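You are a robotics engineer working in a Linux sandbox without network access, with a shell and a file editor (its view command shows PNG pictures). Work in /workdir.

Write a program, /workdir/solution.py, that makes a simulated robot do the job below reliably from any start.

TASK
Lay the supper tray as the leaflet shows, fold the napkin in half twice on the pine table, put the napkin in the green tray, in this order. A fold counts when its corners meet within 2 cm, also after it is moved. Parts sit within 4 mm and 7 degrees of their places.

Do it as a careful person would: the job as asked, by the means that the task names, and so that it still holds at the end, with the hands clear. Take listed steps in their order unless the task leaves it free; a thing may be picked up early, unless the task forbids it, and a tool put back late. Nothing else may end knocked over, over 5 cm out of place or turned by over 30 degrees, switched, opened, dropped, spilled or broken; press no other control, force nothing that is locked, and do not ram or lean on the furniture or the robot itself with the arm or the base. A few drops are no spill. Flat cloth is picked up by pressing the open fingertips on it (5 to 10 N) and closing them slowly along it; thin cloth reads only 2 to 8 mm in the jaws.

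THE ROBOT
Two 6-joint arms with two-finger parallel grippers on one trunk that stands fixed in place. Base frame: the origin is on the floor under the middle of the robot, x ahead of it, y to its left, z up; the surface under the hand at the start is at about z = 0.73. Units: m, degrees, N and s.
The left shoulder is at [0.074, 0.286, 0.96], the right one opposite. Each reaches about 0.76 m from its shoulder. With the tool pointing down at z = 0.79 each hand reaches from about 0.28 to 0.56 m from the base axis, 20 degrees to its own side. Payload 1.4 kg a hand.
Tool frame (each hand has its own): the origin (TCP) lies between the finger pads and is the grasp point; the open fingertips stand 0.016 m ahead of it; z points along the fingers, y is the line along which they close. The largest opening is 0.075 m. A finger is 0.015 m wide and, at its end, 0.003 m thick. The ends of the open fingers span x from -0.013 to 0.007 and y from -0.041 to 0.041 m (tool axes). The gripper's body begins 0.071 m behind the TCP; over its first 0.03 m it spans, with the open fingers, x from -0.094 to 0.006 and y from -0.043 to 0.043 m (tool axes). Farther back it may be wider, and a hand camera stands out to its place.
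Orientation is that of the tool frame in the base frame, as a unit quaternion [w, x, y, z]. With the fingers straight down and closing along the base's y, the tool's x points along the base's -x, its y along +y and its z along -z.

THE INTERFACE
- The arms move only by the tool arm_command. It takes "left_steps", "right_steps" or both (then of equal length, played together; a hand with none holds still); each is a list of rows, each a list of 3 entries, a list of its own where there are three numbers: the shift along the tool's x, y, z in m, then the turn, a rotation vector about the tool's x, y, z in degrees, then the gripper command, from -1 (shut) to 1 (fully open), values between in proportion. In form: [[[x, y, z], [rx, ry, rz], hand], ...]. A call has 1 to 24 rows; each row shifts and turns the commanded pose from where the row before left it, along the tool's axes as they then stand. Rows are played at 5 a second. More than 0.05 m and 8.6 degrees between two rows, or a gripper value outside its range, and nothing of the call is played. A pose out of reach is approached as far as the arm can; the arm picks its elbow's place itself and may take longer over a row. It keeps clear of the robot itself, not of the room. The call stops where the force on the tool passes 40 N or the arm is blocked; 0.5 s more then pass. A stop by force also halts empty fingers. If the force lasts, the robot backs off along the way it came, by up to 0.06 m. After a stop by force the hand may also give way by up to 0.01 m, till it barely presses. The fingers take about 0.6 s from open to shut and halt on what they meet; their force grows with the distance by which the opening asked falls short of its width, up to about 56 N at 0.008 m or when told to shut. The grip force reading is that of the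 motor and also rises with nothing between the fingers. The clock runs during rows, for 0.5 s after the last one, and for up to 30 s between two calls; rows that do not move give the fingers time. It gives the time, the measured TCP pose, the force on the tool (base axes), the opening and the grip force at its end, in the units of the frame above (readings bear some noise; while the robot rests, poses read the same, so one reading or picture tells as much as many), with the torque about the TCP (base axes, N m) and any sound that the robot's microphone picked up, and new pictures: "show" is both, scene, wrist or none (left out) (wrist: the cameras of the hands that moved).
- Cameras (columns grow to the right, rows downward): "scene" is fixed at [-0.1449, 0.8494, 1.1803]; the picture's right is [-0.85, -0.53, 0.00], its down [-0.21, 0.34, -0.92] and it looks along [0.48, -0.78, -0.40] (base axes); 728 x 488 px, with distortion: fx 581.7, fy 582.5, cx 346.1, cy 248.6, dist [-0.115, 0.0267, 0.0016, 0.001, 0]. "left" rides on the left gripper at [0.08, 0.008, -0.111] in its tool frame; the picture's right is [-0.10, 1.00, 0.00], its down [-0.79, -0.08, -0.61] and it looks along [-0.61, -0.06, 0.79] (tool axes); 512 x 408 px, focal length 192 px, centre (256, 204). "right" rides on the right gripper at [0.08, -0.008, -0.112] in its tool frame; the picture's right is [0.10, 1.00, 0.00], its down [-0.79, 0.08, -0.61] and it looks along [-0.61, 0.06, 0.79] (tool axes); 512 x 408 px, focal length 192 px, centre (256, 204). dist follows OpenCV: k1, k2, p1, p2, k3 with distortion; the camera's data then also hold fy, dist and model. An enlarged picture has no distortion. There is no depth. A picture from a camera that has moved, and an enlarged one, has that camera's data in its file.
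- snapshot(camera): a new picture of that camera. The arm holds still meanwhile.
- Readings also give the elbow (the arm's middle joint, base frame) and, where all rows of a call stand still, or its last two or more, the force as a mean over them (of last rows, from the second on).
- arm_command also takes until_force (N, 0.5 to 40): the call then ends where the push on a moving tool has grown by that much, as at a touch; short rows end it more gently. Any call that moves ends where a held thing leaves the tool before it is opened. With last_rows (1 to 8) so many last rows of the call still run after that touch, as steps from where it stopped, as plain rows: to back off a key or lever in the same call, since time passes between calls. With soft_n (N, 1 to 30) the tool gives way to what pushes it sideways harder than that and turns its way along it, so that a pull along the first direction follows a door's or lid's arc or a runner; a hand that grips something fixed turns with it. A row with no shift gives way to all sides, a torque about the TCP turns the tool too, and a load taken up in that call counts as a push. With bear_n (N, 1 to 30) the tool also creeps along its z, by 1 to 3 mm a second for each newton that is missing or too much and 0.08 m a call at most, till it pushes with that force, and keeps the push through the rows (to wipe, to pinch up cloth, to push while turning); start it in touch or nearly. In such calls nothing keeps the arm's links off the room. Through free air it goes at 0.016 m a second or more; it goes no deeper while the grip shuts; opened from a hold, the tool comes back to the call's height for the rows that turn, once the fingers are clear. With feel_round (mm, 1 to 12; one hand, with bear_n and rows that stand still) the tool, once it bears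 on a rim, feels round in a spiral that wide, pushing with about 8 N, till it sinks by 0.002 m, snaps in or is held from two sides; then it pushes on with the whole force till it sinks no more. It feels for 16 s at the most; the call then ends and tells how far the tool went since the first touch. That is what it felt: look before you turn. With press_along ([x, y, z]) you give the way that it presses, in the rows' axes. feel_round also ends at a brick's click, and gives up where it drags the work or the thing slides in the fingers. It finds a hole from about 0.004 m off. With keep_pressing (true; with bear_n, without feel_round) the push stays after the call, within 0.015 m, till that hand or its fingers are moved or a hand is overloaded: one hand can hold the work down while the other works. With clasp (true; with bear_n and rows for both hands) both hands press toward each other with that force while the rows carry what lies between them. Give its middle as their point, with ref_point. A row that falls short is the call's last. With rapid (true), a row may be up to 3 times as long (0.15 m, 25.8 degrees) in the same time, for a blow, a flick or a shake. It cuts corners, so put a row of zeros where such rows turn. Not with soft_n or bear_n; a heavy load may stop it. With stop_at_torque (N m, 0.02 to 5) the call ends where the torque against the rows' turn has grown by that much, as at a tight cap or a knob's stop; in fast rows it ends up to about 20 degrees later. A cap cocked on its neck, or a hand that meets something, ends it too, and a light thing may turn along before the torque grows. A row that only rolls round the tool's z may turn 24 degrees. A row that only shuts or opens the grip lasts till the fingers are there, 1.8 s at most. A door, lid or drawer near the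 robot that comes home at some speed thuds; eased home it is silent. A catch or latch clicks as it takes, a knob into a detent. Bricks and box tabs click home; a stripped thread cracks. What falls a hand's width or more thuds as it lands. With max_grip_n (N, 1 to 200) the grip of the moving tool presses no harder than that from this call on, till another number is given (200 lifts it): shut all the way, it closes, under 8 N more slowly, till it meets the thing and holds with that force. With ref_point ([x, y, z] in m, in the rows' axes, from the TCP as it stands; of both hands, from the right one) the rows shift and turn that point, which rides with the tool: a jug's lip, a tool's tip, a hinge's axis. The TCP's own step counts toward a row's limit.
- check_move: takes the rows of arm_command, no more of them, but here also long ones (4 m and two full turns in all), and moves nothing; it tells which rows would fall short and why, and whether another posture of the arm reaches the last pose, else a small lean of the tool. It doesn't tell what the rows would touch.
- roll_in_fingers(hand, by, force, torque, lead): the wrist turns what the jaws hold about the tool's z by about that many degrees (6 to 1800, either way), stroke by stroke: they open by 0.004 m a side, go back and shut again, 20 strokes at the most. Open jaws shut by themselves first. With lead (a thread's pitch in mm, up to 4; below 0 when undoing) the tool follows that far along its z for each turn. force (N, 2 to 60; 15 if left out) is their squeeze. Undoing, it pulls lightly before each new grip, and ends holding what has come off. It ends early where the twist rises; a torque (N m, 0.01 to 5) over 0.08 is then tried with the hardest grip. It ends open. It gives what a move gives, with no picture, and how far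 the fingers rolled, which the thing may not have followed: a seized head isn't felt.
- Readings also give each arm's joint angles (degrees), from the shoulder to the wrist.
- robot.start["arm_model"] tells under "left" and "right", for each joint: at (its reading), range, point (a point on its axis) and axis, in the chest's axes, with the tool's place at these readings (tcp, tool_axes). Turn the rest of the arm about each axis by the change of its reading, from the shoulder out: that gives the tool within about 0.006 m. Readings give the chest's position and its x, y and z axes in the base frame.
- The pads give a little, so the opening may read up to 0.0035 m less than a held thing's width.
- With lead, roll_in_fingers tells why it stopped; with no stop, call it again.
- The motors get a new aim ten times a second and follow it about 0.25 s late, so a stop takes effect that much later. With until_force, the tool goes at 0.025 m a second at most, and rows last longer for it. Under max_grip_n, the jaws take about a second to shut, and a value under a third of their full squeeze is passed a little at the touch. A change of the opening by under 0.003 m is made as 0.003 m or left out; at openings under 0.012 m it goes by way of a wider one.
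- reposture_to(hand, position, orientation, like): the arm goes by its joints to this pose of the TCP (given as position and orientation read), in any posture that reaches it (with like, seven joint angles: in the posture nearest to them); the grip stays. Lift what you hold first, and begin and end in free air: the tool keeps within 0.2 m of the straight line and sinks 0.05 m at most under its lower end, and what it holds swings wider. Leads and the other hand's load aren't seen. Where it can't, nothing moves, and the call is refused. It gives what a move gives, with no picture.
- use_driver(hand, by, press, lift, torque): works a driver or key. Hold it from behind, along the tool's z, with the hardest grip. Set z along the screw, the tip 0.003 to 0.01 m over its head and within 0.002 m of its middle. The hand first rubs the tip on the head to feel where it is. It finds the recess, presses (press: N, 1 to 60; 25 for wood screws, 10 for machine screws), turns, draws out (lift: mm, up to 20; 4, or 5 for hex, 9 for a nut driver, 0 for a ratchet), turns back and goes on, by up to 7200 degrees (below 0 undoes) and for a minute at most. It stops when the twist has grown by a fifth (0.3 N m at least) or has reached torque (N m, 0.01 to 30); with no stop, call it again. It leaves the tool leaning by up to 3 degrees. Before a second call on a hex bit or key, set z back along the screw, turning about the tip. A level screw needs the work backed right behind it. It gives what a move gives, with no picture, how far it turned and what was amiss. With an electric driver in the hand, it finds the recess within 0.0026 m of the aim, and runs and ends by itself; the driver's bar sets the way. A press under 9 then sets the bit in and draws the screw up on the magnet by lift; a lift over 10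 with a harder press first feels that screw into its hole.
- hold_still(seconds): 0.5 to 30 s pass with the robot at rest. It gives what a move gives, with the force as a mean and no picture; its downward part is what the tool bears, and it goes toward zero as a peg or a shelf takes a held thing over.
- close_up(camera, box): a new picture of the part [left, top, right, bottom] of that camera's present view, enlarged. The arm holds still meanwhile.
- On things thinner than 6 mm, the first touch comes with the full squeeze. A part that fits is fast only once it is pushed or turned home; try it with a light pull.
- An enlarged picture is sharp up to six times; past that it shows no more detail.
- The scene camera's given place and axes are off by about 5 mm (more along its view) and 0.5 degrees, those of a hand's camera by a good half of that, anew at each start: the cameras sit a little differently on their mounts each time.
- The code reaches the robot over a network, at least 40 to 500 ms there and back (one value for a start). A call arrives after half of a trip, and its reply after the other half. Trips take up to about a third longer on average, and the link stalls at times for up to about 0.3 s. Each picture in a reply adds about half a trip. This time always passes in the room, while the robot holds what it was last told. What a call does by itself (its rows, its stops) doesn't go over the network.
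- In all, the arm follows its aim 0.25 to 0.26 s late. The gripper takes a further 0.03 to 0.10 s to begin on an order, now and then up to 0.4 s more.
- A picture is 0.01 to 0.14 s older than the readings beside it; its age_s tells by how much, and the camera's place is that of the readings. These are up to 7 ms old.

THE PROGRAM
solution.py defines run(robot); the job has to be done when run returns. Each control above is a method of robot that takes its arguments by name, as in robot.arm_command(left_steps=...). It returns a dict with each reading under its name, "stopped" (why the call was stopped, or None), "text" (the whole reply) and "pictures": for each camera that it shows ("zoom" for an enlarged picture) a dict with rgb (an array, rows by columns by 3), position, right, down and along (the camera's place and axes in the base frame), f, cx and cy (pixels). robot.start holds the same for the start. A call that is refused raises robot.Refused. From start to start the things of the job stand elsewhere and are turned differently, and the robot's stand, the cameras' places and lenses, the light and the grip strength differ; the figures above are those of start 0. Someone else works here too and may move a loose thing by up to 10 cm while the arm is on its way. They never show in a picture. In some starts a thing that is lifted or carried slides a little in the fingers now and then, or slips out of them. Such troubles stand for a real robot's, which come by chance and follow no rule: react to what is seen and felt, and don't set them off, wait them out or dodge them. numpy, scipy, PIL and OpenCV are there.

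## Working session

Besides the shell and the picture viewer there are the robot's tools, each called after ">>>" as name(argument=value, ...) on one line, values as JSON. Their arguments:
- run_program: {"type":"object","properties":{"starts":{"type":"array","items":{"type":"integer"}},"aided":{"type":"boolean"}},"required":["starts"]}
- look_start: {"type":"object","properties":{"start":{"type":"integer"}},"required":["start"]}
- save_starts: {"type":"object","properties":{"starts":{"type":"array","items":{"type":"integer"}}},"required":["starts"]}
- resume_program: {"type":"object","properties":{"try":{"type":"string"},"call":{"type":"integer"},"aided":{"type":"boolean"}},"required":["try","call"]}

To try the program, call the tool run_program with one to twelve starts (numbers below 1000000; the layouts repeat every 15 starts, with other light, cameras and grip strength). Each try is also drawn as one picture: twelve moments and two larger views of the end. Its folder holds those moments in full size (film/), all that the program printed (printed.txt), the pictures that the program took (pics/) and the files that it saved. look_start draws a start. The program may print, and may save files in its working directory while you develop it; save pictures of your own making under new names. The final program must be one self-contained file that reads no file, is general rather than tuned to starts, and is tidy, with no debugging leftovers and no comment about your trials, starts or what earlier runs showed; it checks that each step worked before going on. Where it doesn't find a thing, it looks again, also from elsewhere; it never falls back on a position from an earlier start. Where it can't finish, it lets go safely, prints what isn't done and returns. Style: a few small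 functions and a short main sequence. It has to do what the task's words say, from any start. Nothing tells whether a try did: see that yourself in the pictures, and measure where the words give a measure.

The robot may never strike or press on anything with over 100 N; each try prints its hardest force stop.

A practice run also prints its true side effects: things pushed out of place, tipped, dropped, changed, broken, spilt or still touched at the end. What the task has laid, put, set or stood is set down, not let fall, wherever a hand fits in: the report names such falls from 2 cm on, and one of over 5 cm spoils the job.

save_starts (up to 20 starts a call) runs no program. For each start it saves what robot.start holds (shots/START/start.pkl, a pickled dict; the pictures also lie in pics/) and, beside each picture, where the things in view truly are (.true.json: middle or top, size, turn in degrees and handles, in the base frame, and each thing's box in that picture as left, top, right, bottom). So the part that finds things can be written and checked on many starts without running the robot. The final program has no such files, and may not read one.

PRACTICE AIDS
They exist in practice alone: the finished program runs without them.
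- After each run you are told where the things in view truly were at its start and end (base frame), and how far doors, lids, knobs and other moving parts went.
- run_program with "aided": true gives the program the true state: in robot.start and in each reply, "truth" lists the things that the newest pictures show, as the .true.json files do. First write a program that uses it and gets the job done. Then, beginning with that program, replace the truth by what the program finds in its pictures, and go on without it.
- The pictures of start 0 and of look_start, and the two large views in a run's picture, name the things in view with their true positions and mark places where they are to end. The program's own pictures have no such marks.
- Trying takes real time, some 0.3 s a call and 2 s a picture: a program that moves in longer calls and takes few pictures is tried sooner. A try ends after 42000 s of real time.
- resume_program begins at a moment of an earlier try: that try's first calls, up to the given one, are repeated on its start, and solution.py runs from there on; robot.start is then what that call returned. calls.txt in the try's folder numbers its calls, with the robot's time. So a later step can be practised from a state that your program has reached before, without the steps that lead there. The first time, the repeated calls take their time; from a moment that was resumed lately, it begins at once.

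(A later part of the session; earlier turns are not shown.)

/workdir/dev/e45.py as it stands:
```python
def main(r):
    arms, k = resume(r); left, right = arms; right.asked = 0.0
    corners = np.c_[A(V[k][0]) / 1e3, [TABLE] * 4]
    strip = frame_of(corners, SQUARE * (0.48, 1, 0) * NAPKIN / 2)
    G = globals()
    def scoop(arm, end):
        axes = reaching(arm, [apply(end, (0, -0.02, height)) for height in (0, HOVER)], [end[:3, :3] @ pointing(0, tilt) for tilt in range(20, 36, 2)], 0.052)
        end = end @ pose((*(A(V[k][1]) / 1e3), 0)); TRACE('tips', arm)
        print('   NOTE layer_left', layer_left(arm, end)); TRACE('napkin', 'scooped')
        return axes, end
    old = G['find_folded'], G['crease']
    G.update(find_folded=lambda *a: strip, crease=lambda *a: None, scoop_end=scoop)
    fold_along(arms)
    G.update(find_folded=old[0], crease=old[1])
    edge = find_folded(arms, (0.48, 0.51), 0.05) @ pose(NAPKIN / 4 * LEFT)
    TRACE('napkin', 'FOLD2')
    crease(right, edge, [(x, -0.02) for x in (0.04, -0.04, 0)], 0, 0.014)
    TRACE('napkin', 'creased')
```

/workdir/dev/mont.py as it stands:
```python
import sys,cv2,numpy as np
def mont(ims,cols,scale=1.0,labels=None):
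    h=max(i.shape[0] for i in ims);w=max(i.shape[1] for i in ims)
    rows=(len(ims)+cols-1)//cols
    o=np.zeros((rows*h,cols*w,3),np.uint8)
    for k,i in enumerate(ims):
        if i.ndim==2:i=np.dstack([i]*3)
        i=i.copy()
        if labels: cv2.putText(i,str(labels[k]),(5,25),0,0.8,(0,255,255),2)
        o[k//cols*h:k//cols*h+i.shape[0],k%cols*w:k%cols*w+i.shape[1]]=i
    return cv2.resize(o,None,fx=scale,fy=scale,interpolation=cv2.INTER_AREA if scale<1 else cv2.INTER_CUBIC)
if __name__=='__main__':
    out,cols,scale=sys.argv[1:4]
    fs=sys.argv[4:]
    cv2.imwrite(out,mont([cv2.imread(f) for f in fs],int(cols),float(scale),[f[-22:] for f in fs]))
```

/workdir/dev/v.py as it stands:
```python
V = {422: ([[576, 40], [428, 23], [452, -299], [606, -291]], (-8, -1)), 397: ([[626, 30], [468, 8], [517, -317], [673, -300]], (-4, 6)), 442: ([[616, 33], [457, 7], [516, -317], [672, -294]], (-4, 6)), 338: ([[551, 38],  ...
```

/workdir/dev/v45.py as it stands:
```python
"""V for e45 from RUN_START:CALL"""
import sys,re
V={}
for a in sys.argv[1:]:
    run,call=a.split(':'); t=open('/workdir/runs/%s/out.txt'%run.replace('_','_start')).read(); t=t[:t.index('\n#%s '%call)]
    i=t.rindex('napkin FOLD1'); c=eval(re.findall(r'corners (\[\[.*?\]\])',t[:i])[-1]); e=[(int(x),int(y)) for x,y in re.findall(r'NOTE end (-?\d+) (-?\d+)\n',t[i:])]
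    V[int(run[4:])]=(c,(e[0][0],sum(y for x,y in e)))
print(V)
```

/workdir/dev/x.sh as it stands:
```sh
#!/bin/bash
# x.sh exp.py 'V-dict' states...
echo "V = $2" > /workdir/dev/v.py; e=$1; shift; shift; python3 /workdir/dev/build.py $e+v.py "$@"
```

>>> resume_program(try="105_start442", call=295, aided=true)

```text
start 442: the program ran to its end; ended at 444 s after 30 calls; force stops 0; side effects: none; picture: runs/110_start442/film.png
truly, at the start (base frame, m): rice bowl middle [0.62, -0.2, 0.757], turned -170.0 degrees; relish dish middle [0.544, -0.357, 0.743], turned 109.0 degrees; tea cup middle [0.695, -0.385, 0.759], turned 22.0 degrees; long chopstick middle [0.29, 0.008, 0.747], turned 87.0 degrees; long chopstick middle [0.328, 0.005, 0.747], turned 87.0 degrees; napkin middle [0.507, 0.036, 0.731], its own corners [[0.673, -0.132, 0.731], [0.672, 0.191, 0.731], [0.351, 0.195, 0.735], [0.35, -0.124, 0.731]], 100% lying open; pine table top [0.648, -0.01, 0.73], turned 90.0 degrees; basket top [0.482, 0.301, 0.735], turned -89.0 degrees; chopstick stand middle [0.309, 0.006, 0.736], turned -93.0 degrees; supper tray middle [0.383, -0.285, 0.742], turned -90.0 degrees; green tray middle [0.482, 0.301, 0.745], turned -89.0 degrees
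truly, at the end (base frame, m): rice bowl middle [0.405, -0.208, 0.762], turned -171.0 degrees; relish dish middle [0.412, -0.302, 0.748], turned 110.0 degrees; tea cup middle [0.415, -0.379, 0.764], turned 7.0 degrees; long chopstick middle [0.321, -0.285, 0.753], turned 90.0 degrees; long chopstick middle [0.331, -0.286, 0.753], turned 90.0 degrees; napkin middle [0.58, -0.199, 0.734], its own corners [[0.666, -0.262, 0.732], [0.672, -0.265, 0.733], [0.671, -0.253, 0.735], [0.661, -0.259, 0.731]], 28% lying open; pine table top [0.648, -0.01, 0.73], turned 90.0 degrees; basket top [0.482, 0.301, 0.735], turned -89.0 degrees; supper tray middle [0.383, -0.285, 0.742], turned -90.0 degrees; chopstick stand middle [0.309, 0.006, 0.736], turned -93.0 degrees; supper tray leaflet middle [0.9, -0.092, 0.863], turned -88.0 degrees; green tray middle [0.482, 0.301, 0.745], turned -89.0 degrees
```

```bash
cd /workdir/dev; python3 nap.py 108 | cut -c1-150; python3 nap.py 109 | cut -c1-150; python3 nap.py 110 | cut -c1-150; grep -h "surplus\|layer_left" ../runs/10[89]_*/out.txt ../runs/110_*/out.txt
```

```text
== 422 layout 2
  #0 FOLD1    c2-c1 [  2 -14 -16] c3-c0 [-20 -11   1] top 0.763
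  #1 pressed  c0 [ 621 -260  731] c1[-81 294  29] c2[-79 280  13] c3[-20 -11   1] max 312 top 0.763
  #3 scooped  c2-c1 [  2 -14 -16] c3-c0 [-20 -11   1] top 0.763
      NOTE end 11 24
  #6 down     c0 [ 621 -262  731] c1[-43  73  49] c2[-40  60  32] c3[-20 -10   1] max 98 top 0.783
      NOTE ends [-26. 143.]
  #9 wings    c0 [ 621 -263  731] c1[  5 -17   0] c2[ -9 -19  10] c3[-20 -10   0] max 25 top 0.767
  #17 FOLD2    c0 [ 621 -263  731] c1[  4 -17   0] c2[ -9 -19   6] c3[-21 -10   0] max 25 top 0.767
      NOTE ends [-186.   -6.]
  #30 creased  c0 [ 621 -262  731] c1[  4 -18   0] c2[ -7 -17   8] c3[-20 -10   0] max 25 top 0.767
== 397 layout 7
  #0 FOLD1    c2-c1 [14  4 -3] c3-c0 [-10  -6   0] top 0.764
  #1 pressed  c0 [ 672 -268  731] c1[-86 302   3] c2[-72 306   0] c3[-10  -6   0] max 318 top 0.764
  #3 scooped  c2-c1 [14  4 -3] c3-c0 [-10  -6   0] top 0.764
      NOTE end 6 28
  #6 down     c0 [ 673 -270  731] c1[-37  74  15] c2[-23  75  10] c3[-11  -4   0] max 84 top 0.781
      NOTE ends [-24. 154.]
  #9 wings    c0 [ 673 -270  731] c1[ -2 -23   0] c2[-2  0  2] c3[-11  -4   0] max 23 top 0.764
  #17 FOLD2    c0 [ 673 -271  731] c1[ -2 -22   0] c2[-1  1  2] c3[-11  -3   0] max 23 top 0.763
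      NOTE ends [-163.    5.]
  #30 creased  c0 [ 673 -267  731] c1[ -3 -23   0] c2[-1  1  2] c3[-11  -3   0] max 24 top 0.762
== 442 layout 7
  #0 FOLD1    c2-c1 [-2 -1 -8] c3-c0 [-4  1 -1] top 0.762
  #1 pressed  c0 [ 667 -263  732] c1[-81 305   7] c2[-83 304  -1] c3[-4  1 -1] max 315 top 0.762
  #3 scooped  c2-c1 [-2 -1 -8] c3-c0 [-4  1 -1] top 0.762
      NOTE end 4 29
  #6 down     c0 [ 668 -264  732] c1[-36  84  16] c2[-34  83   7] c3[-5  2 -1] max 92 top 0.775
      NOTE ends [-15. 156.]
  #9 wings    c0 [ 668 -264  732] c1[ 4 -7  0] c2[3 8 3] c3[-5  2 -1] max 15 top 0.757
  #17 FOLD2    c0 [ 669 -264  732] c1[ 4 -7  0] c2[2 8 3] c3[-6  2 -1] max 15 top 0.757
      NOTE ends [-162.   -0.]
  #30 creased  c0 [ 666 -262  732] c1[ 6 -3  1] c2[5 9 3] c3[-5  3 -1] max 12 top 0.751
   NOTE layer_left False
   NOTE surplus 11.9
   NOTE layer_left False
   NOTE surplus 8.8
   NOTE layer_left False
   NOTE surplus 9.7
```

```bash
cd /workdir/dev; S="100_397:248 106_409:320 079_304:319"; V=$(python3 v45.py $S); echo $V; ./x.sh e45.py "$V" $S
```

```text
{397: ([[626, 30], [468, 8], [517, -317], [673, -300]], (-4, 1)), 409: ([[610, 30], [452, 3], [517, -315], [671, -290]], (5, 3)), 304: ([[617, 33], [457, 4], [516, -315], [669, -296]], (9, 6))}
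2070 lines
```

>>> resume_program(try="100_start397", call=248, aided=true)

```text
start 397: the program ran to its end; ended at 389 s after 53 calls; force stops 0; side effects: none; picture: runs/111_start397/film.png
truly, at the start (base frame, m): rice bowl middle [0.62, -0.2, 0.757], turned -170.0 degrees; relish dish middle [0.544, -0.357, 0.743], turned 109.0 degrees; tea cup middle [0.695, -0.385, 0.759], turned 22.0 degrees; long chopstick middle [0.29, 0.008, 0.747], turned 87.0 degrees; long chopstick middle [0.328, 0.005, 0.747], turned 87.0 degrees; napkin middle [0.507, 0.036, 0.731], its own corners [[0.673, -0.132, 0.731], [0.672, 0.191, 0.731], [0.351, 0.195, 0.735], [0.35, -0.124, 0.731]], 100% lying open; pine table top [0.648, -0.01, 0.73], turned 90.0 degrees; basket top [0.482, 0.301, 0.735], turned -89.0 degrees; chopstick stand middle [0.309, 0.006, 0.736], turned -93.0 degrees; supper tray middle [0.383, -0.285, 0.742], turned -90.0 degrees; green tray middle [0.482, 0.301, 0.745], turned -89.0 degrees
truly, at the end (base frame, m): rice bowl middle [0.406, -0.207, 0.762], turned -168.0 degrees; relish dish middle [0.413, -0.301, 0.748], turned 109.0 degrees; tea cup middle [0.412, -0.377, 0.764], turned 7.0 degrees; long chopstick middle [0.322, -0.286, 0.753], turned 90.0 degrees; long chopstick middle [0.334, -0.284, 0.753], turned 90.0 degrees; napkin middle [0.595, -0.212, 0.734], its own corners [[0.673, -0.304, 0.732], [0.62, -0.24, 0.736], [0.672, -0.127, 0.734], [0.667, -0.298, 0.731]], 31% lying open; pine table top [0.648, -0.01, 0.73], turned 90.0 degrees; basket top [0.482, 0.301, 0.735], turned -89.0 degrees; supper tray middle [0.383, -0.285, 0.742], turned -90.0 degrees; chopstick stand middle [0.309, 0.006, 0.736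], turned -93.0 degrees; supper tray leaflet middle [0.9, -0.092, 0.863], turned -88.0 degrees; green tray middle [0.482, 0.301, 0.745], turned -89.0 degrees
```

>>> resume_program(try="106_start409", call=320, aided=true)

```text
start 409: the program ran to its end; ended at 535 s after 53 calls; force stops 0; side effects: none; picture: runs/112_start409/film.png
truly, at the start (base frame, m): rice bowl middle [0.593, -0.245, 0.757], turned -170.0 degrees; relish dish middle [0.555, -0.375, 0.743], turned 107.0 degrees; tea cup middle [0.656, -0.368, 0.759], turned 129.0 degrees; long chopstick middle [0.318, -0.061, 0.747], turned 112.0 degrees; long chopstick middle [0.354, -0.047, 0.747], turned 112.0 degrees; napkin middle [0.572, -0.002, 0.731], its own corners [[0.726, -0.18, 0.731], [0.748, 0.142, 0.731], [0.426, 0.169, 0.735], [0.405, -0.153, 0.731]], 100% lying open; pine table top [0.648, -0.06, 0.73], turned 90.0 degrees; basket top [0.424, 0.273, 0.735], turned -80.0 degrees; supper tray middle [0.383, -0.335, 0.742], turned -90.0 degrees; chopstick stand middle [0.336, -0.054, 0.736], turned -68.0 degrees; green tray middle [0.424, 0.273, 0.745], turned -80.0 degrees
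truly, at the end (base frame, m): rice bowl middle [0.406, -0.257, 0.762], turned -175.0 degrees; relish dish middle [0.413, -0.352, 0.748], turned 107.0 degrees; tea cup middle [0.412, -0.43, 0.764], turned 115.0 degrees; long chopstick middle [0.323, -0.337, 0.753], turned 90.0 degrees; long chopstick middle [0.331, -0.336, 0.753], turned 90.0 degrees; napkin middle [0.573, -0.236, 0.734], its own corners [[0.674, -0.255, 0.732], [0.684, -0.259, 0.732], [0.677, -0.257, 0.738], [0.669, -0.253, 0.731]], 28% lying open; pine table top [0.648, -0.06, 0.73], turned 90.0 degrees; basket top [0.428, 0.252, 0.735], turned -79.0 degrees; supper tray middle [0.383, -0.335, 0.742], turned -90.0 degrees; chopstick stand middle [0.336, -0.054, 0.736], turned -68.0 degrees; green tray middle [0.428, 0.252, 0.745], turned -79.0 degrees; supper tray leaflet middle [0.882, -0.099, 0.863], turned -101.0 degrees
```

```bash
cd /workdir/dev; python3 nap.py 111 | cut -c1-150; python3 nap.py 112 | cut -c1-150; grep -h "surplus\|layer_left" ../runs/11[12]_*/out.txt
```

```text
== 397 layout 7
  #0 FOLD1    c2-c1 [  8   2 -13] c3-c0 [-7  1 -1] top 0.745
  #1 pressed  c0 [ 673 -285  732] c1[-64 315  13] c2[-56 317   0] c3[-7  1 -1] max 321 top 0.745
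  #3 scooped  c2-c1 [  8   2 -13] c3-c0 [-7  1 -1] top 0.745
      NOTE end 4 14
  #6 down     c0 [ 673 -287  732] c1[-88  79   2] c2[-36 199   1] c3[-7  3 -1] max 202 top 0.768
      NOTE ends [ -0. 194.]
  #9 wings    c0 [ 673 -287  732] c1[-90  59   0] c2[-36 199   1] c3[-7  3 -1] max 202 top 0.76
      NOTE ends [-12. 169.]
  #15 wings    c0 [ 673 -302  732] c1[-79  62   0] c2[-13 181   2] c3[-7  4 -1] max 181 top 0.756
      NOTE ends [  0. 182.]
  #21 wings    c0 [ 673 -302  732] c1[-76  64   0] c2[-13 181   2] c3[-7  4 -1] max 181 top 0.756
      NOTE ends [  0. 182.]
  #27 wings    c0 [ 673 -302  732] c1[-76  63   0] c2[-13 181   2] c3[-7  4 -1] max 181 top 0.756
  #40 FOLD2    c0 [ 673 -304  732] c1[-53  63   4] c2[ -1 177   2] c3[-7  6 -1] max 177 top 0.755
      NOTE ends [-163.   10.]
  #53 creased  c0 [ 673 -304  732] c1[-53  64   4] c2[ -1 177   2] c3[-6  6 -1] max 177 top 0.755
== 409 layout 4
  #0 FOLD1    c2-c1 [-8 -5  4] c3-c0 [-3  4 -1] top 0.75
  #1 pressed  c0 [ 669 -270  732] c1[-76 310  -1] c2[-84 305   3] c3[-3  4 -1] max 319 top 0.75
  #3 scooped  c2-c1 [-8 -5  4] c3-c0 [-3  4 -1] top 0.75
      NOTE end 5 18
  #6 down     c0 [ 670 -271  732] c1[-29  75  29] c2[-62  70   2] c3[-4  5 -1] max 93 top 0.77
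      NOTE ends [  1. 150.]
  #9 wings    c0 [ 670 -271  732] c1[ 1 -7 18] c2[-52  54  24] c3[-4  5 -1] max 81 top 0.772
      NOTE ends [-13. 146.]
  #15 wings    c0 [ 670 -271  732] c1[  5 -10  -1] c2[-3 -2 10] c3[-4  5 -1] max 17 top 0.76
      NOTE ends [-46. 148.]
  #21 wings    c0 [ 675 -265  732] c1[10 -7  0] c2[ 2 -4  7] c3[-4  3 -1] max 17 top 0.758
      NOTE ends [ -1. 194.]
  #27 wings    c0 [ 675 -265  732] c1[10 -7  0] c2[ 2 -4  7] c3[-4  3 -1] max 17 top 0.758
  #40 FOLD2    c0 [ 676 -265  732] c1[10 -6  0] c2[ 2 -3  6] c3[-5  3 -1] max 17 top 0.758
      NOTE ends [-149.    9.]
  #53 creased  c0 [ 674 -255  732] c1[10 -4  0] c2[ 3 -2  6] c3[-5  2 -1] max 16 top 0.757
   NOTE layer_left True
   NOTE surplus 0.3
   NOTE layer_left False
   NOTE surplus 1.9
```

```bash
cd /workdir/dev; sed -n 228,405p ../runs/106_start469/out.txt | grep -v "fit \|reaching\|drift\|above" | cut -c1-190; cat show2.py
```

```text
   corners [[739, 150], [421, 173], [401, -153], [720, -175]] [1, 0, 1, 1]
  napkin seen [[0.726, -0.18, 0.731], [0.748, 0.142, 0.731], [0.426, 0.169, 0.735], [0.405, -0.153, 0.731]] 0.738 1.0
   NOTE spread [-14.  -3.   7.] gain 17 slack 1 [0, 2] 
#109 t=118.3 {'show': 'wrist'}  l14 [0.538 0.083 0.801] F[0.2, -0.5, -0.7] o=14.1 g=0 r14 [ 0.519 -0.12   0.804] F[2.6, 1.8, -0.1] o=32.5 g=0
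#110 t=119.5 {'max_grip_n': 200}  l2 [0.54  0.083 0.773] F[-1.1, 0.0, 0.1] o=14.1 g=0 r2 [ 0.523 -0.118  0.782] F[-0.8, 0.6, 1.0] o=14.4 g=0
#111 t=121.8   l6 [0.541 0.081 0.751] F[-0.1, -0.1, 6.4] o=14.1 g=0 r6 [ 0.522 -0.12   0.755] F[-0.5, -0.5, 6.5] o=14.4 g=0
#112 t=123.6   l6 [0.522 0.072 0.752] F[3.2, 0.1, 5.8] o=13.9 g=0 r6 [ 0.525 -0.129  0.755] F[0.6, 1.4, 5.1] o=14.3 g=0
#113 t=125.2   l5 [0.507 0.074 0.792] F[-1.4, 0.1, -0.4] o=14.1 g=0 r5 [ 0.523 -0.133  0.799] F[-2.1, -1.4, 0.6] o=14.4 g=0
#114 t=128.0 {'show': 'wrist'}  l11 [0.365 0.111 1.026] F[0.0, 0.0, -0.1] o=75.0 g=0 r11 [ 0.365 -0.169  1.034] F[0.1, -0.3, -0.5] o=75.0 g=0
   corners [[710, 164], [421, 170], [405, -153], [720, -161]] [1, 0, 1, 1]
  napkin seen [[0.727, -0.165, 0.731], [0.716, 0.157, 0.731], [0.426, 0.169, 0.735], [0.405, -0.152, 0.731]] 0.752 0.97
   NOTE spread [-1. -9.  4.] gain 15 slack 15 [0, 2] caught
#115 t=131.8 {'show': 'wrist'}  l12 [0.448 0.121 0.797] F[-0.3, 0.2, 0.3] o=52.1 g=0
#116 t=132.9 {'max_grip_n': 200}  l2 [0.446 0.122 0.77 ] F[0.3, -0.3, 2.2] o=52.1 g=0
#117 t=134.7   l6 [0.447 0.121 0.749] F[0.0, 0.1, 10.5] o=51.9 g=0
#118 t=137.3   l10 [0.448 0.141 0.75 ] F[0.4, -2.4, 3.8] o=1.7 g=51
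   NOTE corner 0.0017
#119 close_up {'camera': 'left', 'box': [126, 70, 386, 278]}
#120 t=138.4 {'rapid': True}  l2 [0.446 0.138 0.75 ] F[-1.7, 2.0, 11.2] o=1.7 g=51
   NOTE lever 0.7 -0.7 0.0017 26 0.12 3 [-1.7, 2.0, 11.2] None
#121 t=139.4 {'rapid': True}  l2 [0.446 0.139 0.75 ] F[-1.0, 1.6, 12.6] o=1.7 g=51
   NOTE lever 0.7 3.6 0.0017 30 0.13 3 [-1.0, 1.6, 12.6] None
#122 t=140.4 {'rapid': True}  l2 [0.446 0.139 0.752] F[0.5, 1.9, 11.3] o=1.7 g=51
   NOTE lever 0.7 6.9 0.0017 30 0.17 4 [0.5, 1.9, 11.3] None
#123 t=141.4 {'rapid': True}  l2 [0.446 0.14  0.752] F[-0.3, 3.3, 12.1] o=1.7 g=51
   NOTE lever 0.7 10.5 0.0017 30 0.15 3 [-0.3, 3.3, 12.1] None
#124 t=142.3 {'rapid': True}  l2 [0.446 0.138 0.752] F[-0.3, 3.0, 10.1] o=1.7 g=51
   NOTE lever 0.8 14.1 0.0017 31 0.15 3 [-0.3, 3.0, 10.1] None
#125 t=143.4 {'rapid': True}  l2 [0.447 0.137 0.753] F[1.5, 2.7, 10.7] o=1.7 g=51
   NOTE lever 1.0 17.8 0.0017 33 0.21 4 [1.5, 2.7, 10.7] None
#126 t=144.4 {'rapid': True}  l2 [0.445 0.137 0.754] F[-1.0, 2.7, 9.2] o=1.7 g=51
   NOTE lever 1.2000000000000002 21.9 0.0017 35 0.18 4 [-1.0, 2.7, 9.2] None
#127 t=145.4 {'rapid': True}  l2 [0.444 0.135 0.755] F[-0.6, 2.3, 8.4] o=1.7 g=51
   NOTE lever 1.4000000000000001 26.5 0.0017 37 0.16 5 [-0.6, 2.3, 8.4] None
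#128 t=146.4 {'rapid': True}  l2 [0.443 0.131 0.757] F[0.3, 1.2, 7.5] o=1.7 g=51
   NOTE lever 1.6 31.4 0.0017 40 0.2 6 [0.3, 1.2, 7.5] None
#129 t=147.4 {'rapid': True}  l2 [0.442 0.131 0.76 ] F[-1.6, 3.9, 10.5] o=1.7 g=51
   NOTE lever 1.8 37.4 0.0017 45 0.57 9 [-1.6, 3.9, 10.5] None
#130 t=148.4 {'rapid': True}  l2 [0.441 0.131 0.762] F[-0.4, 7.2, 13.2] o=1.7 g=51
   NOTE lever 2.0 43.1 0.0017 48 0.87 12 [-0.4, 7.2, 13.2] None
#131 t=149.4 {'rapid': True}  l2 [0.44  0.128 0.766] F[1.0, 2.9, 6.6] o=1.7 g=50
   NOTE lever 2.2 48.4 0.0017 49 0.21 16 [1.0, 2.9, 6.6] None
#132 t=150.4   l2 [0.434 0.105 0.771] F[0.3, 0.4, 0.2] o=1.7 g=51
#133 t=151.4   l1 [0.435 0.104 0.772] F[0.9, 0.2, -1.1] o=15.8 g=0
#134 t=153.6   l8 [0.452 0.106 0.798] F[-1.5, 1.5, 0.7] o=15.8 g=0
#135 close_up {'camera': 'left', 'box': [126, 70, 386, 278]}
   NOTE caught [ -32. -114.   16.] [0.428, 0.264, 0.745] -79.0 0
#136 t=156.3 {'show': 'wrist'}  l10 [0.368 0.111 1.027] F[0.5, -0.3, 0.6] o=75.0 g=0 r10 [ 0.365 -0.168  1.035] F[0.1, -0.3, 0.1] o=75.0 g=0
   corners [[721, 170], [419, 158], [390, -105], [692, -155]] [1, 0, 0, 1]
  napkin seen [[0.696, -0.159, 0.731], [0.727, 0.163, 0.731], [0.418, 0.146, 0.746], [0.395, -0.105, 0.73]] 0.75 0.94
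   NOTE spread [  9. -37.  10.] gain 150 slack 0 [1, 3] 
#137 t=160.8 {'show': 'wrist'}  l15 [0.617 0.096 0.803] F[-4.1, 2.1, -0.5] o=14.3 g=0 r15 [ 0.593 -0.105  0.81 ] F[-0.5, 0.2, -0.5] o=14.4 g=0
#138 t=161.9 {'max_grip_n': 200}  l2 [0.617 0.098 0.779] F[-3.6, 0.9, 1.1] o=14.3 g=0 r2 [ 0.593 -0.105  0.784] F[-1.6, -0.7, 0.6] o=14.4 g=0
#139 t=164.2   l6 [0.617 0.098 0.754] F[-0.2, 0.2, 6.4] o=14.3 g=0 r6 [ 0.592 -0.105  0.759] F[0.0, 0.4, 7.0] o=14.3 g=0
#140 t=166.5   l8 [0.611 0.073 0.753] F[-2.6, 3.3, 5.1] o=14.3 g=0 r8 [ 0.624 -0.132  0.758] F[-4.7, 0.2, 4.9] o=14.3 g=0
#141 t=168.1   l5 [0.608 0.07  0.796] F[-0.6, -0.3, -0.6] o=14.3 g=0 r5 [ 0.626 -0.139  0.8  ] F[-2.6, -0.5, -1.5] o=14.3 g=0
#142 t=171.2 {'show': 'wrist'}  l12 [0.367 0.105 1.028] F[1.8, -1.4, 0.8] o=75.0 g=0 r12 [ 0.365 -0.172  1.037] F[0.8, -0.6, 1.3] o=74.9 g=0
   corners [[710, 166], [419, 158], [409, -153], [724, -161]] [1, 0, 1, 1]
  napkin seen [[0.73, -0.165, 0.731], [0.717, 0.158, 0.731], [0.419, 0.15, 0.745], [0.415, -0.151, 0.731]] 0.745 0.99
   NOTE spread [ -4. -17.   4.] gain 30 slack 17 [0, 2] caught
#143 t=175.0 {'show': 'wrist'}  l12 [0.445 0.108 0.801] F[-0.4, 0.6, 1.1] o=52.1 g=0
#144 t=176.1 {'max_grip_n': 200}  l2 [0.444 0.11  0.771] F[0.4, -0.3, 0.9] o=52.1 g=0
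#145 t=177.9   l6 [0.445 0.109 0.75 ] F[0.0, 0.7, 8.1] o=51.9 g=0
#146 t=180.5   l10 [0.444 0.131 0.75 ] F[1.3, -2.8, 3.8] o=1.7 g=51
   NOTE corner 0.0017
#147 close_up {'camera': 'left', 'box': [126, 70, 386, 278]}
#148 t=181.6 {'rapid': True}  l2 [0.443 0.128 0.75 ] F[1.5, 1.3, 11.4] o=1.7 g=51
   NOTE lever 0.7 -1.0 0.0017 24 0.15 3 [1.5, 1.3, 11.4] None
#149 t=182.6 {'rapid': True}  l2 [0.443 0.128 0.751] F[0.5, 3.0, 11.3] o=1.7 g=51
   NOTE lever 0.7 3.1 0.0017 27 0.16 3 [0.5, 3.0, 11.3] None
#150 t=183.5 {'rapid': True}  l2 [0.443 0.129 0.751] F[0.2, 1.9, 9.6] o=1.7 g=51
   NOTE lever 0.7 6.6 0.0017 28 0.23 3 [0.2, 1.9, 9.6] None
#151 t=184.5 {'rapid': True}  l2 [0.443 0.129 0.752] F[1.0, 1.3, 10.5] o=1.7 g=51
   NOTE lever 0.7 9.6 0.0017 28 0.21 4 [1.0, 1.3, 10.5] None
#152 t=185.5 {'rapid': True}  l2 [0.443 0.128 0.753] F[-0.2, 2.5, 10.5] o=1.7 g=51
   NOTE lever 0.8 12.8 0.0017 29 0.17 3 [-0.2, 2.5, 10.5] None
#153 t=186.5 {'rapid': True}  l2 [0.442 0.125 0.754] F[0.5, 2.9, 9.2] o=1.7 g=51
   NOTE lever 1.0 16.5 0.0017 30 0.18 4 [0.5, 2.9, 9.2] None
#154 t=187.5 {'rapid': True}  l2 [0.442 0.119 0.755] F[0.5, 1.4, 7.3] o=1.7 g=51
   NOTE lever 1.2000000000000002 21.1 0.0017 35 0.1 5 [0.5, 1.4, 7.3] None
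#155 t=188.4 {'rapid': True}  l2 [0.441 0.111 0.757] F[-0.6, 1.6, 6.7] o=1.7 g=51
   NOTE lever 1.4000000000000001 26.6 0.0017 43 0.09 5 [-0.6, 1.6, 6.7] None
#156 t=189.4 {'rapid': True}  l2 [0.44  0.104 0.758] F[0.0, 0.8, 5.1] o=1.7 g=51
   NOTE lever 1.6 32.3 0.0017 51 0.06 6 [0.0, 0.8, 5.1] None
#157 t=190.4 {'rapid': True}  l2 [0.439 0.097 0.759] F[-0.4, 0.4, 4.9] o=1.7 g=51
   NOTE lever 1.8 38.0 0.0017 60 0.09 7 [-0.4, 0.4, 4.9] None
#158 t=191.4 {'rapid': True}  l2 [0.437 0.09  0.759] F[2.2, 1.8, 4.6] o=1.7 g=51
   NOTE lever 2.0 43.8 0.0017 69 0.07 7 [2.2, 1.8, 4.6] None
#159 t=192.4 {'rapid': True}  l2 [0.436 0.086 0.76 ] F[-0.2, 1.7, 7.9] o=1.7 g=51
   NOTE lever 2.2 49.9 0.0017 77 0.64 8 [-0.2, 1.7, 7.9] None
#160 t=193.4 {'rapid': True}  l2 [0.435 0.085 0.768] F[-5.1, 5.5, 13.1] o=1.7 g=51
   NOTE lever 2.4000000000000004 55.2 0.0017 83 1.02 17 [-5.1, 5.5, 13.1] None
#161 t=194.3 {'rapid': True}  l2 [0.434 0.086 0.777] F[-6.0, 6.4, 14.4] o=1.7 g=51
   NOTE lever 2.6 61.5 0.0017 85 1.17 27 [-6.0, 6.4, 14.4] None
#162 t=195.3   l2 [0.432 0.081 0.784] F[1.0, 0.8, -1.5] o=1.7 g=51
#163 t=196.1   l1 [0.432 0.081 0.784] F[0.1, -0.2, -0.8] o=15.8 g=0
#164 t=198.5   l9 [0.447 0.092 0.799] F[-2.6, 2.4, 1.0] o=15.8 g=0
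#165 close_up {'camera': 'left', 'box': [126, 70, 386, 278]}
   NOTE caught [ -50. -185.    1.] [0.427, 0.258, 0.745] -78.0 0
#166 t=201.2 {'show': 'wrist'}  l10 [0.368 0.106 1.03 ] F[-0.2, -0.2, -0.7] o=75.0 g=0 r10 [ 0.363 -0.173  1.036] F[0.5, -0.3, 0.5] o=74.9 g=0
   corners [[698, 170], [413, 80], [393, -115], [700, -153]] [1, 1, 0, 1]
  napkin seen [[0.702, -0.159, 0.731], [0.701, 0.165, 0.731], [0.416, 0.067, 0.731], [0.397, -0.115, 0.731]] 0.766 0.83
   NOTE spread [ 2.  2. -3.] gain 20 slack 86 [1, 3] 
#167 t=206.1 {'show': 'wrist'}  l17 [0.442 0.046 0.801] F[-0.5, 0.2, 0.4] o=14.3 g=0 r17 [ 0.659 -0.122  0.817] F[0.5, -0.3, -0.2] o=13.9 g=0
#168 t=207.2 {'max_grip_n': 200}  l2 [0.442 0.046 0.772] F[-0.6, -0.9, 0.6] o=14.3 g=0 r2 [ 0.659 -0.122  0.79 ] F[-0.1, -0.1, 0.8] o=13.9 g=0
#169 t=209.0   l6 [0.443 0.045 0.752] F[0.7, 1.0, 8.4] o=14.3 g=0 r6 [ 0.658 -0.123  0.764] F[-0.1, 0.4, 4.8] o=13.9 g=0
#170 t=211.4   l9 [0.425 0.084 0.752] F[0.5, -2.2, 5.8] o=14.3 g=0 r9 [ 0.688 -0.135  0.764] F[-4.0, 0.8, 5.7] o=13.7 g=0
#171 t=213.1   l5 [0.411 0.095 0.794] F[1.2, -1.1, -1.2] o=14.3 g=0 r5 [ 0.69  -0.146  0.806] F[-1.4, -0.7, -0.3] o=13.9 g=0
#172 t=216.5 {'show': 'wrist'}  l14 [0.366 0.103 1.026] F[-0.1, -0.7, 0.2] o=75.0 g=0 r14 [ 0.364 -0.177  1.034] F[0.7, 0.8, 0.1] o=75.0 g=0
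   corners [[685, 177], [385, 141], [399, -133], [703, -147]] [1, 1, 0, 1]
  napkin seen [[0.705, -0.15, 0.731], [0.691, 0.169, 0.731], [0.388, 0.11, 0.731], [0.405, -0.131, 0.731]] 0.757 0.89
   NOTE spread [ 15. -22.   1.] gain 50 slack 27 [1, 3] 
#173 t=221.3 {'show': 'wrist'}  l17 [0.416 0.107 0.799] F[-0.6, -0.3, 0.0] o=14.3 g=0 r17 [ 0.66  -0.116  0.814] F[-0.6, 0.3, -0.4] o=13.7 g=0
#174 t=222.6 {'max_grip_n': 200}  l2 [0.417 0.109 0.772] F[0.0, -0.8, 2.0] o=14.3 g=0 r2 [ 0.662 -0.117  0.79 ] F[0.2, -0.6, 0.5] o=13.7 g=0
#175 t=224.4   l6 [0.418 0.108 0.752] F[-0.6, 0.8, 7.9] o=14.3 g=0 r6 [ 0.662 -0.116  0.765] F[0.2, 0.5, 6.5] o=13.7 g=0
#176 t=226.4   l7 [0.416 0.09  0.752] F[1.1, 1.1, 5.1] o=14.3 g=0 r7 [ 0.689 -0.132  0.764] F[-5.0, 0.9, 5.4] o=13.5 g=0
#177 t=228.0   l5 [0.412 0.087 0.795] F[0.3, -0.6, -1.0] o=14.3 g=0 r5 [ 0.691 -0.143  0.807] F[1.3, 0.7, -0.6] o=13.7 g=0
#178 t=231.4 {'show': 'wrist'}  l14 [0.365 0.103 1.028] F[-1.2, -0.5, -0.9] o=75.0 g=0 r14 [ 0.365 -0.178  1.034] F[-0.6, 0.3, -0.3] o=75.0 g=0
   corners [[682, 173], [384, 124], [411, -145], [718, -148]] [1, 1, 1, 1]
  napkin seen [[0.72, -0.153, 0.731], [0.687, 0.164, 0.731], [0.388, 0.091, 0.734], [0.417, -0.142, 0.731]] 0.75 0.87
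   NOTE spread [  7. -23.  -0.] gain 24 slack 52 [1, 2] 
import sys,pickle,cv2
from mont import mont
# show2.py cols scale run:i,j,a-b[cam] ...
ims=[];lab=[]
for a in sys.argv[3:]:
    run,idx=a.split(':'); log=pickle.load(open('/workdir/runs/'+run.replace('_','_start')+'/log.pkl','rb'))
    for t in idx.split(','):
        cam=t[-1] if t[-1].isalpha() else ''; t=t.rstrip('lrs'); lo,hi=(t.split('-')*2)[:2]
        for i in range(int(lo),min(int(hi)+1,len(log))):
            for c,p in (log[i][2].get('pictures') or {}).items():
                c=log[i][1].get('camera',c)
                if cam and c[0]!=cam: continue
                im=p['rgb']; im=(cv2.imdecode(im,1) if im.ndim==1 else im)[...,::-1]
                f=min(512/im.shape[1],408/im.shape[0])
                if f<1: im=cv2.resize(im,None,fx=f,fy=f,interpolation=cv2.INTER_AREA)
                ims.append(im);lab.append(f'{run.split("_")[1]}:{i}{c[0]}')
cv2.imwrite('/workdir/dev/m1.jpg',mont(ims,int(sys.argv[1]),float(sys.argv[2]),lab))
```

```bash
cd /workdir; ls; ls dev | head -100; wc -l src/*; cat src/i_napkin.py
```

```text
__pycache__
dev
pics
runs
shots
solution.py
src
start0
body.pkl
build.py
cal1.py
cal2.py
cal3.py
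cal4.py
cal5.py
cl.py
cl2.py
cl3.py
col.py
cs.py
cs.sh
dev1.py
e1.py
e10.py
e10b.py
e11.py
e11b.py
e12.py
e12b.py
e13.py
e14.py
e14b.py
e15.py
e15b.py
e16.py
e17.py
e18.py
e19.py
e2.py
e20.py
e21.py
e22.py
e23.py
e24.py
e25.py
e26.py
e27.py
e28.py
e29.py
e3.py
e30.py
e31.py
e32.py
e33.py
e34.py
e35.py
e36.py
e37.py
e38.py
e39.py
e4.py
e40.py
e41.py
e42.py
e43.py
e44.py
e45.py
e5.py
e6.py
e7.py
e8.py
e9.py
ed.py
final_103.py
final_104.py
final_107.py
flat.py
head.py
j107.py
k1.py
k2.py
k3.py
keys.py
last.sh
lastp.py
lay.py
lib0.py
m1.jpg
m2.jpg
mont.py
moved.py
nap.py
near.py
o.txt
off.py
ov.pkl
p1.py
p10.py
p11.py
p12.py
p2.py
p20.py
p21.py
p22.py
p23.py
p24.py
p25.py
  190 src/a_base.py
  147 src/b_models.py
  305 src/c_seeing.py
  103 src/d_moving.py
  107 src/e_survey.py
  192 src/f_finding.py
  173 src/g_laying.py
  112 src/h_touch.py
  162 src/i_napkin.py
  399 src/j_folding.py
   69 src/k_main.py
 1959 total
# ---------------------------------------------------------------- spreading the napkin

# The napkin's corners in its own frame: far left, near left, near right, far right.
SQUARE = np.pad(rectangle(1, 1), ((0, 0), (0, 1)))


def cloth_points(masks, frame):
    """The points that the napkin covers, in a frame that lies on it or near it."""
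    blue = ndimage.binary_opening(masks["cloth"])
    patches = ndimage.label(ndimage.binary_dilation(blue, iterations=5))[0]
    nearness = np.exp(-np.sum((GRID[blue] - frame[:2, 3]) ** 2, axis=1) / 0.25 ** 2) * (masks["blue"][blue] + 0.25)
    if nearness.sum() < 100:
        raise Failed("the napkin is not in sight")
    weights = np.bincount(patches[blue], nearness)
    blue &= (weights > 0.3 * weights.max())[patches]
    striped = ndimage.binary_dilation(blue, np.ones((1, 9))) & (masks["cloth"] | masks["white"])
    return (GRID[striped] - frame[:2, 3]) @ frame[:2, :2]


def expect_napkin(arms, near):
    arms[0].estimate.reset("napkin", near, [0.1] * 3)


def find_napkin(arms):
    """The napkin's corners, and which of them lie clear of other things."""
    estimate, masks, corners = arms[0].estimate, overview(arms), []
    near = flat_pose(*estimate.get("napkin")[:2])
    near = near @ flat_pose(0, 0, 0, (cv2.minAreaRect(np.float32(cloth_points(masks, near)))[2] + 45) % 90 - 45)
    points = np.pad(cloth_points(masks, near), ((0, 0), (0, 1)))
    for way in SQUARE:
        around = points[np.linalg.norm(points - points[np.argmax(points @ way)], axis=1) < 0.025]
        corners.append(way * ((way * around).max(axis=0) + 0.0015))    # blur rounds the corner off
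    corners = apply(near, corners)
    clear = box_gaps(estimate, corners + 0.01 * UP, ["green tray", "stand"]) > 0.003
    TRACE("corners", corners, clear)  # DEV
    return corners, clear


def frame_of(corners, model, weights=(1, 1, 1, 1)):
    """The level frame in which the model's corners come nearest to these."""
    middles = [np.average(points, axis=0, weights=weights) for points in (corners, model)]
    seen, own = ((points - middle) @ (1, 1j, 0) for points, middle in zip((corners, model), middles))
    return flat_pose(*middles[0], np.angle(np.sum(weights * seen * own.conj()), deg=True)) @ pose(-middles[1])


def free_place(estimate, half, gaps, wish, strain):
    """The frame near the wish where a rectangle keeps these gaps with least strain; how much it beats the wish."""
    def cost(middles, yaw):
        total = 0.002 * np.sum((middles - wish[:2, 3]) ** 2, axis=1) + strain(middles, yaw)
        for name in gaps.keys() & estimate.slots.keys():
            other = estimate.where(name)
            axes = np.c_[flat_pose(0, 0, 0, yaw)[:2, :2], other[:2, :2]]
            apart = np.abs((middles - other[:2, 3]) @ axes) - np.abs(axes.T @ axes) @ np.r_[half, BOXES[name].half]
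            total += np.maximum(gaps[name] - apart.max(axis=1), 0) ** 2 + 9 * np.minimum(apart.max(axis=1), 0) ** 2
        return np.sqrt(total.min()), *middles[total.argmin()], yaw

    nearby = GRID[np.abs(GRID - wish[:2, 3]).max(axis=2) < 0.15]
    least, x, y, yaw = min(cost(nearby, yaw) for yaw in range(-20, 26))
    return flat_pose(x, y, TABLE, yaw), cost(wish[None, :2, 3], yaw_of(wish[:3, 0]))[0] - least


def pull(ways):
    """Press each hand's fingertips on the cloth and draw it along one of that hand's ways, from begin to end."""
    starts, shifts, force = {}, {}, 5
    for arm, own in ways.items():
        choices = [([begin, end, begin + HOVER * UP, end + HOVER * UP],
                    pointing(yaw_of(end - arm.chain.points[0]) + arm.side * aside, tilt))
                   for begin, end in own for aside in (0, 30) for tilt in (15, 5, 25, 35, 45)]
        (begin, end, *_), axes = easiest(arm, choices, 0.014)
        # The soft joints trail by some millimetres.
        starts[arm], shifts[arm] = tips_at(begin + CLOTH * UP, axes), end - begin + 0.007 * unit(end - begin)
    shares = np.linspace(0, 1, 3 + int(max(map(np.linalg.norm, shifts.values())) / 0.008))[1:]
    hover(starts, 0.014)
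    press(starts, force)
    # Going ahead before going aside clears the tray's corner.
    stroke({arm: [(shifted(starts[arm], shift * share ** np.array([0.8, 1.5, 1])), arm.asked, force)
                  for share in shares] for arm, shift in shifts.items()})
    ease_off({arm: shifted(starts[arm], shift) for arm, shift in shifts.items()}, 0.008, 0.025, HOVER)


def stretch(arms, corners, place, pair):
    """Draw a left and a right corner of the napkin to where they belong when it lies flat in this place."""
    ways = {}
    for arm, i in zip(arms, pair):
        shift = apply(place, SQUARE[i] * NAPKIN / 2) - corners[i]
        spots = [corners[i] - place[:3, :3] @ (SQUARE[i] * (inset, 0.028, 0)) for inset in (0.028, 0.05, 0.075, 0.11)]
        ways[arm] = [(spot, spot + share * shift) for share in (1, 0.6) for spot in spots]
    pull(ways)


def slide(arms, frame, place):
    """Draw the flat napkin from one place to the other."""
    ahead = (place - frame)[0, 3] > -0.005
    pull({arm: [(apply(frame, (x, y, 0)), apply(place, (x, y, 0)))
                for x in ((0.06, 0.09, 0.03, 0) if ahead else (-0.04, 0)) for y in sides]
          for arm, sides in zip(arms, ((0.09, 0.06), (-0.13,)))})


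def free_corner(arm, corner):
    """Free a corner that is caught in the green tray's wall: pinch it short, and lever the fingers against the rim."""
    foot, wide, hardest, freed = pose(corner, arm.estimate.where("green tray")[:3, :3]), 0.052, 0.0, False

    def beside_wall(gap, opening, lean=-3):    # this lean puts the load on the finger that gathers
        return foot @ finger_at(np.array([0.014, -gap, CLOTH]), leaned(pointing(0, 10), -LEFT, lean), LEFT, opening)

    hover({arm: beside_wall(0.015, wide)}, wide)
    press({arm: beside_wall(0.015, wide)}, 7)
    stroke({arm: [(beside_wall(0.011, width), width, 7 if width > 0.01 else 2)
                  for width in [*np.linspace(wide, 0.016, 8)[1:], 0.008, 0, 0]]})
    TRACE("NOTE corner", arm.opening)  # DEV
    TRACE("tips", arm)  # DEV
    for torque in np.clip(np.arange(0, 3.6, 0.2), 0.7, 3):
        lean, gap = -np.degrees(np.arcsin(arm.tool()[:3, 2] @ foot[:3, 1])), (corner - tip(arm)) @ foot[:3, 1]
        if lean > 63 or not holding(arm):
            break
        levering = bearing(arm, beside_wall(gap, 0, lean + 3), 10, -torque * foot[:3, 0])
        reply = play({arm: [(levering, 0.0)] * 2}, rapid=True)
        felt = reply[arm.hand + "_wrist_torque"] @ foot[:3, 0]
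        hardest, freed = max(hardest, felt), felt < hardest - 0.35
        TRACE("NOTE lever", torque, round(lean, 1), arm.opening, round(gap * 1e3), round(felt, 2), round((tip(arm)[2] - TABLE) * 1e3), reply['left_force'], reply['stopped'])  # DEV
        if reply["stopped"] or freed:
            break
    arm.load = 0.0
    move({arm: [shifted(arm.tool(), (0, -0.022 if freed else -0.004, 0.008))]})
    grip([arm], 0.016)
    move({arm: [shifted(beside_wall(0.06, 0), HOVER * UP)]})
    TRACE("tips", arm)  # DEV
    TRACE("caught")  # DEV


def spread_napkin(arms, rucked=False):
    """Draw the napkin flat and clear of the other things; its frame."""
    def strain(middles, yaw):
        return (0.0009 * yaw) ** 2 + 0.4 * np.maximum(middles[:, 0] - 0.552, 0) ** 2

    estimate, model, corners, caught = arms[0].estimate, SQUARE * NAPKIN / 2, np.zeros((4, 3)), False
    gaps = {"green tray": 0.018, "tray": 0.002, "stand": 0.006, "leaflet": 0.012}
    for pulls in range(10):
        before, (corners, clear) = corners, find_napkin(arms)
        frame = frame_of(corners, model, clear + 0.05)
        place, gain = free_place(estimate, model[0, :2], gaps, frame, strain)
        touching = box_gaps(estimate, corners, ["green tray"]) < 0.003
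        stayed = touching & (np.linalg.norm(corners - before, axis=1) < 0.006)
        slack, *pair = max((clear[i] * clear[j] * (np.linalg.norm(model[i] - model[j])
                                                   - np.linalg.norm(corners[i] - corners[j])), i, j)
                           for i, j in itertools.product((0, 1), (2, 3)))
        # A corner that merely lies beside the wall lets the rest of the napkin come to its place.
        caught = stayed.any() and (caught or gain + slack > 0.017)
        TRACE("NOTE spread", np.round(difference(frame, place)[[0, 1, 5]] * [1e3, 1e3, 57.3]), "gain", round(gain * 1e3), "slack", round(slack * 1e3), pair, "caught" * int(caught))  # DEV
        if caught:
            free_corner(arms[0], corners[stayed][0])
        elif slack > 0.013 + 0.002 * pulls or (rucked and not pulls):
            stretch(arms, corners, place, pair)
        elif gain > 0.01 + 0.001 * pulls or (touching & ~stayed).any():
            slide(arms, frame, place)
        else:
            return frame
        if touching.any():    # a caught corner drags the tray along
            estimate.put("green tray", estimate.where("green tray"), ON_TABLE)
    raise Failed("the napkin does not come to lie flat and free")
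```

```bash
cd /workdir; cp dev/final_107.py solution.py; cd dev; python3 nap.py 106 469 | cut -c1-220 | head -90; python3 show2.py 2 1 106_469:165,166,172,178
```

```text
== 469 layout 4
      Trying again: the napkin does not come to lie flat and free
      Trying again: the napkin does not come to lie flat and free
      Trying again: the napkin does not come to lie flat and free
      Not done: laying the tray, the first fold, the second fold, putting the napkin in the green tray (the napkin does not co
      <run_path>.Failed: the napkin does not come to lie flat and free
```

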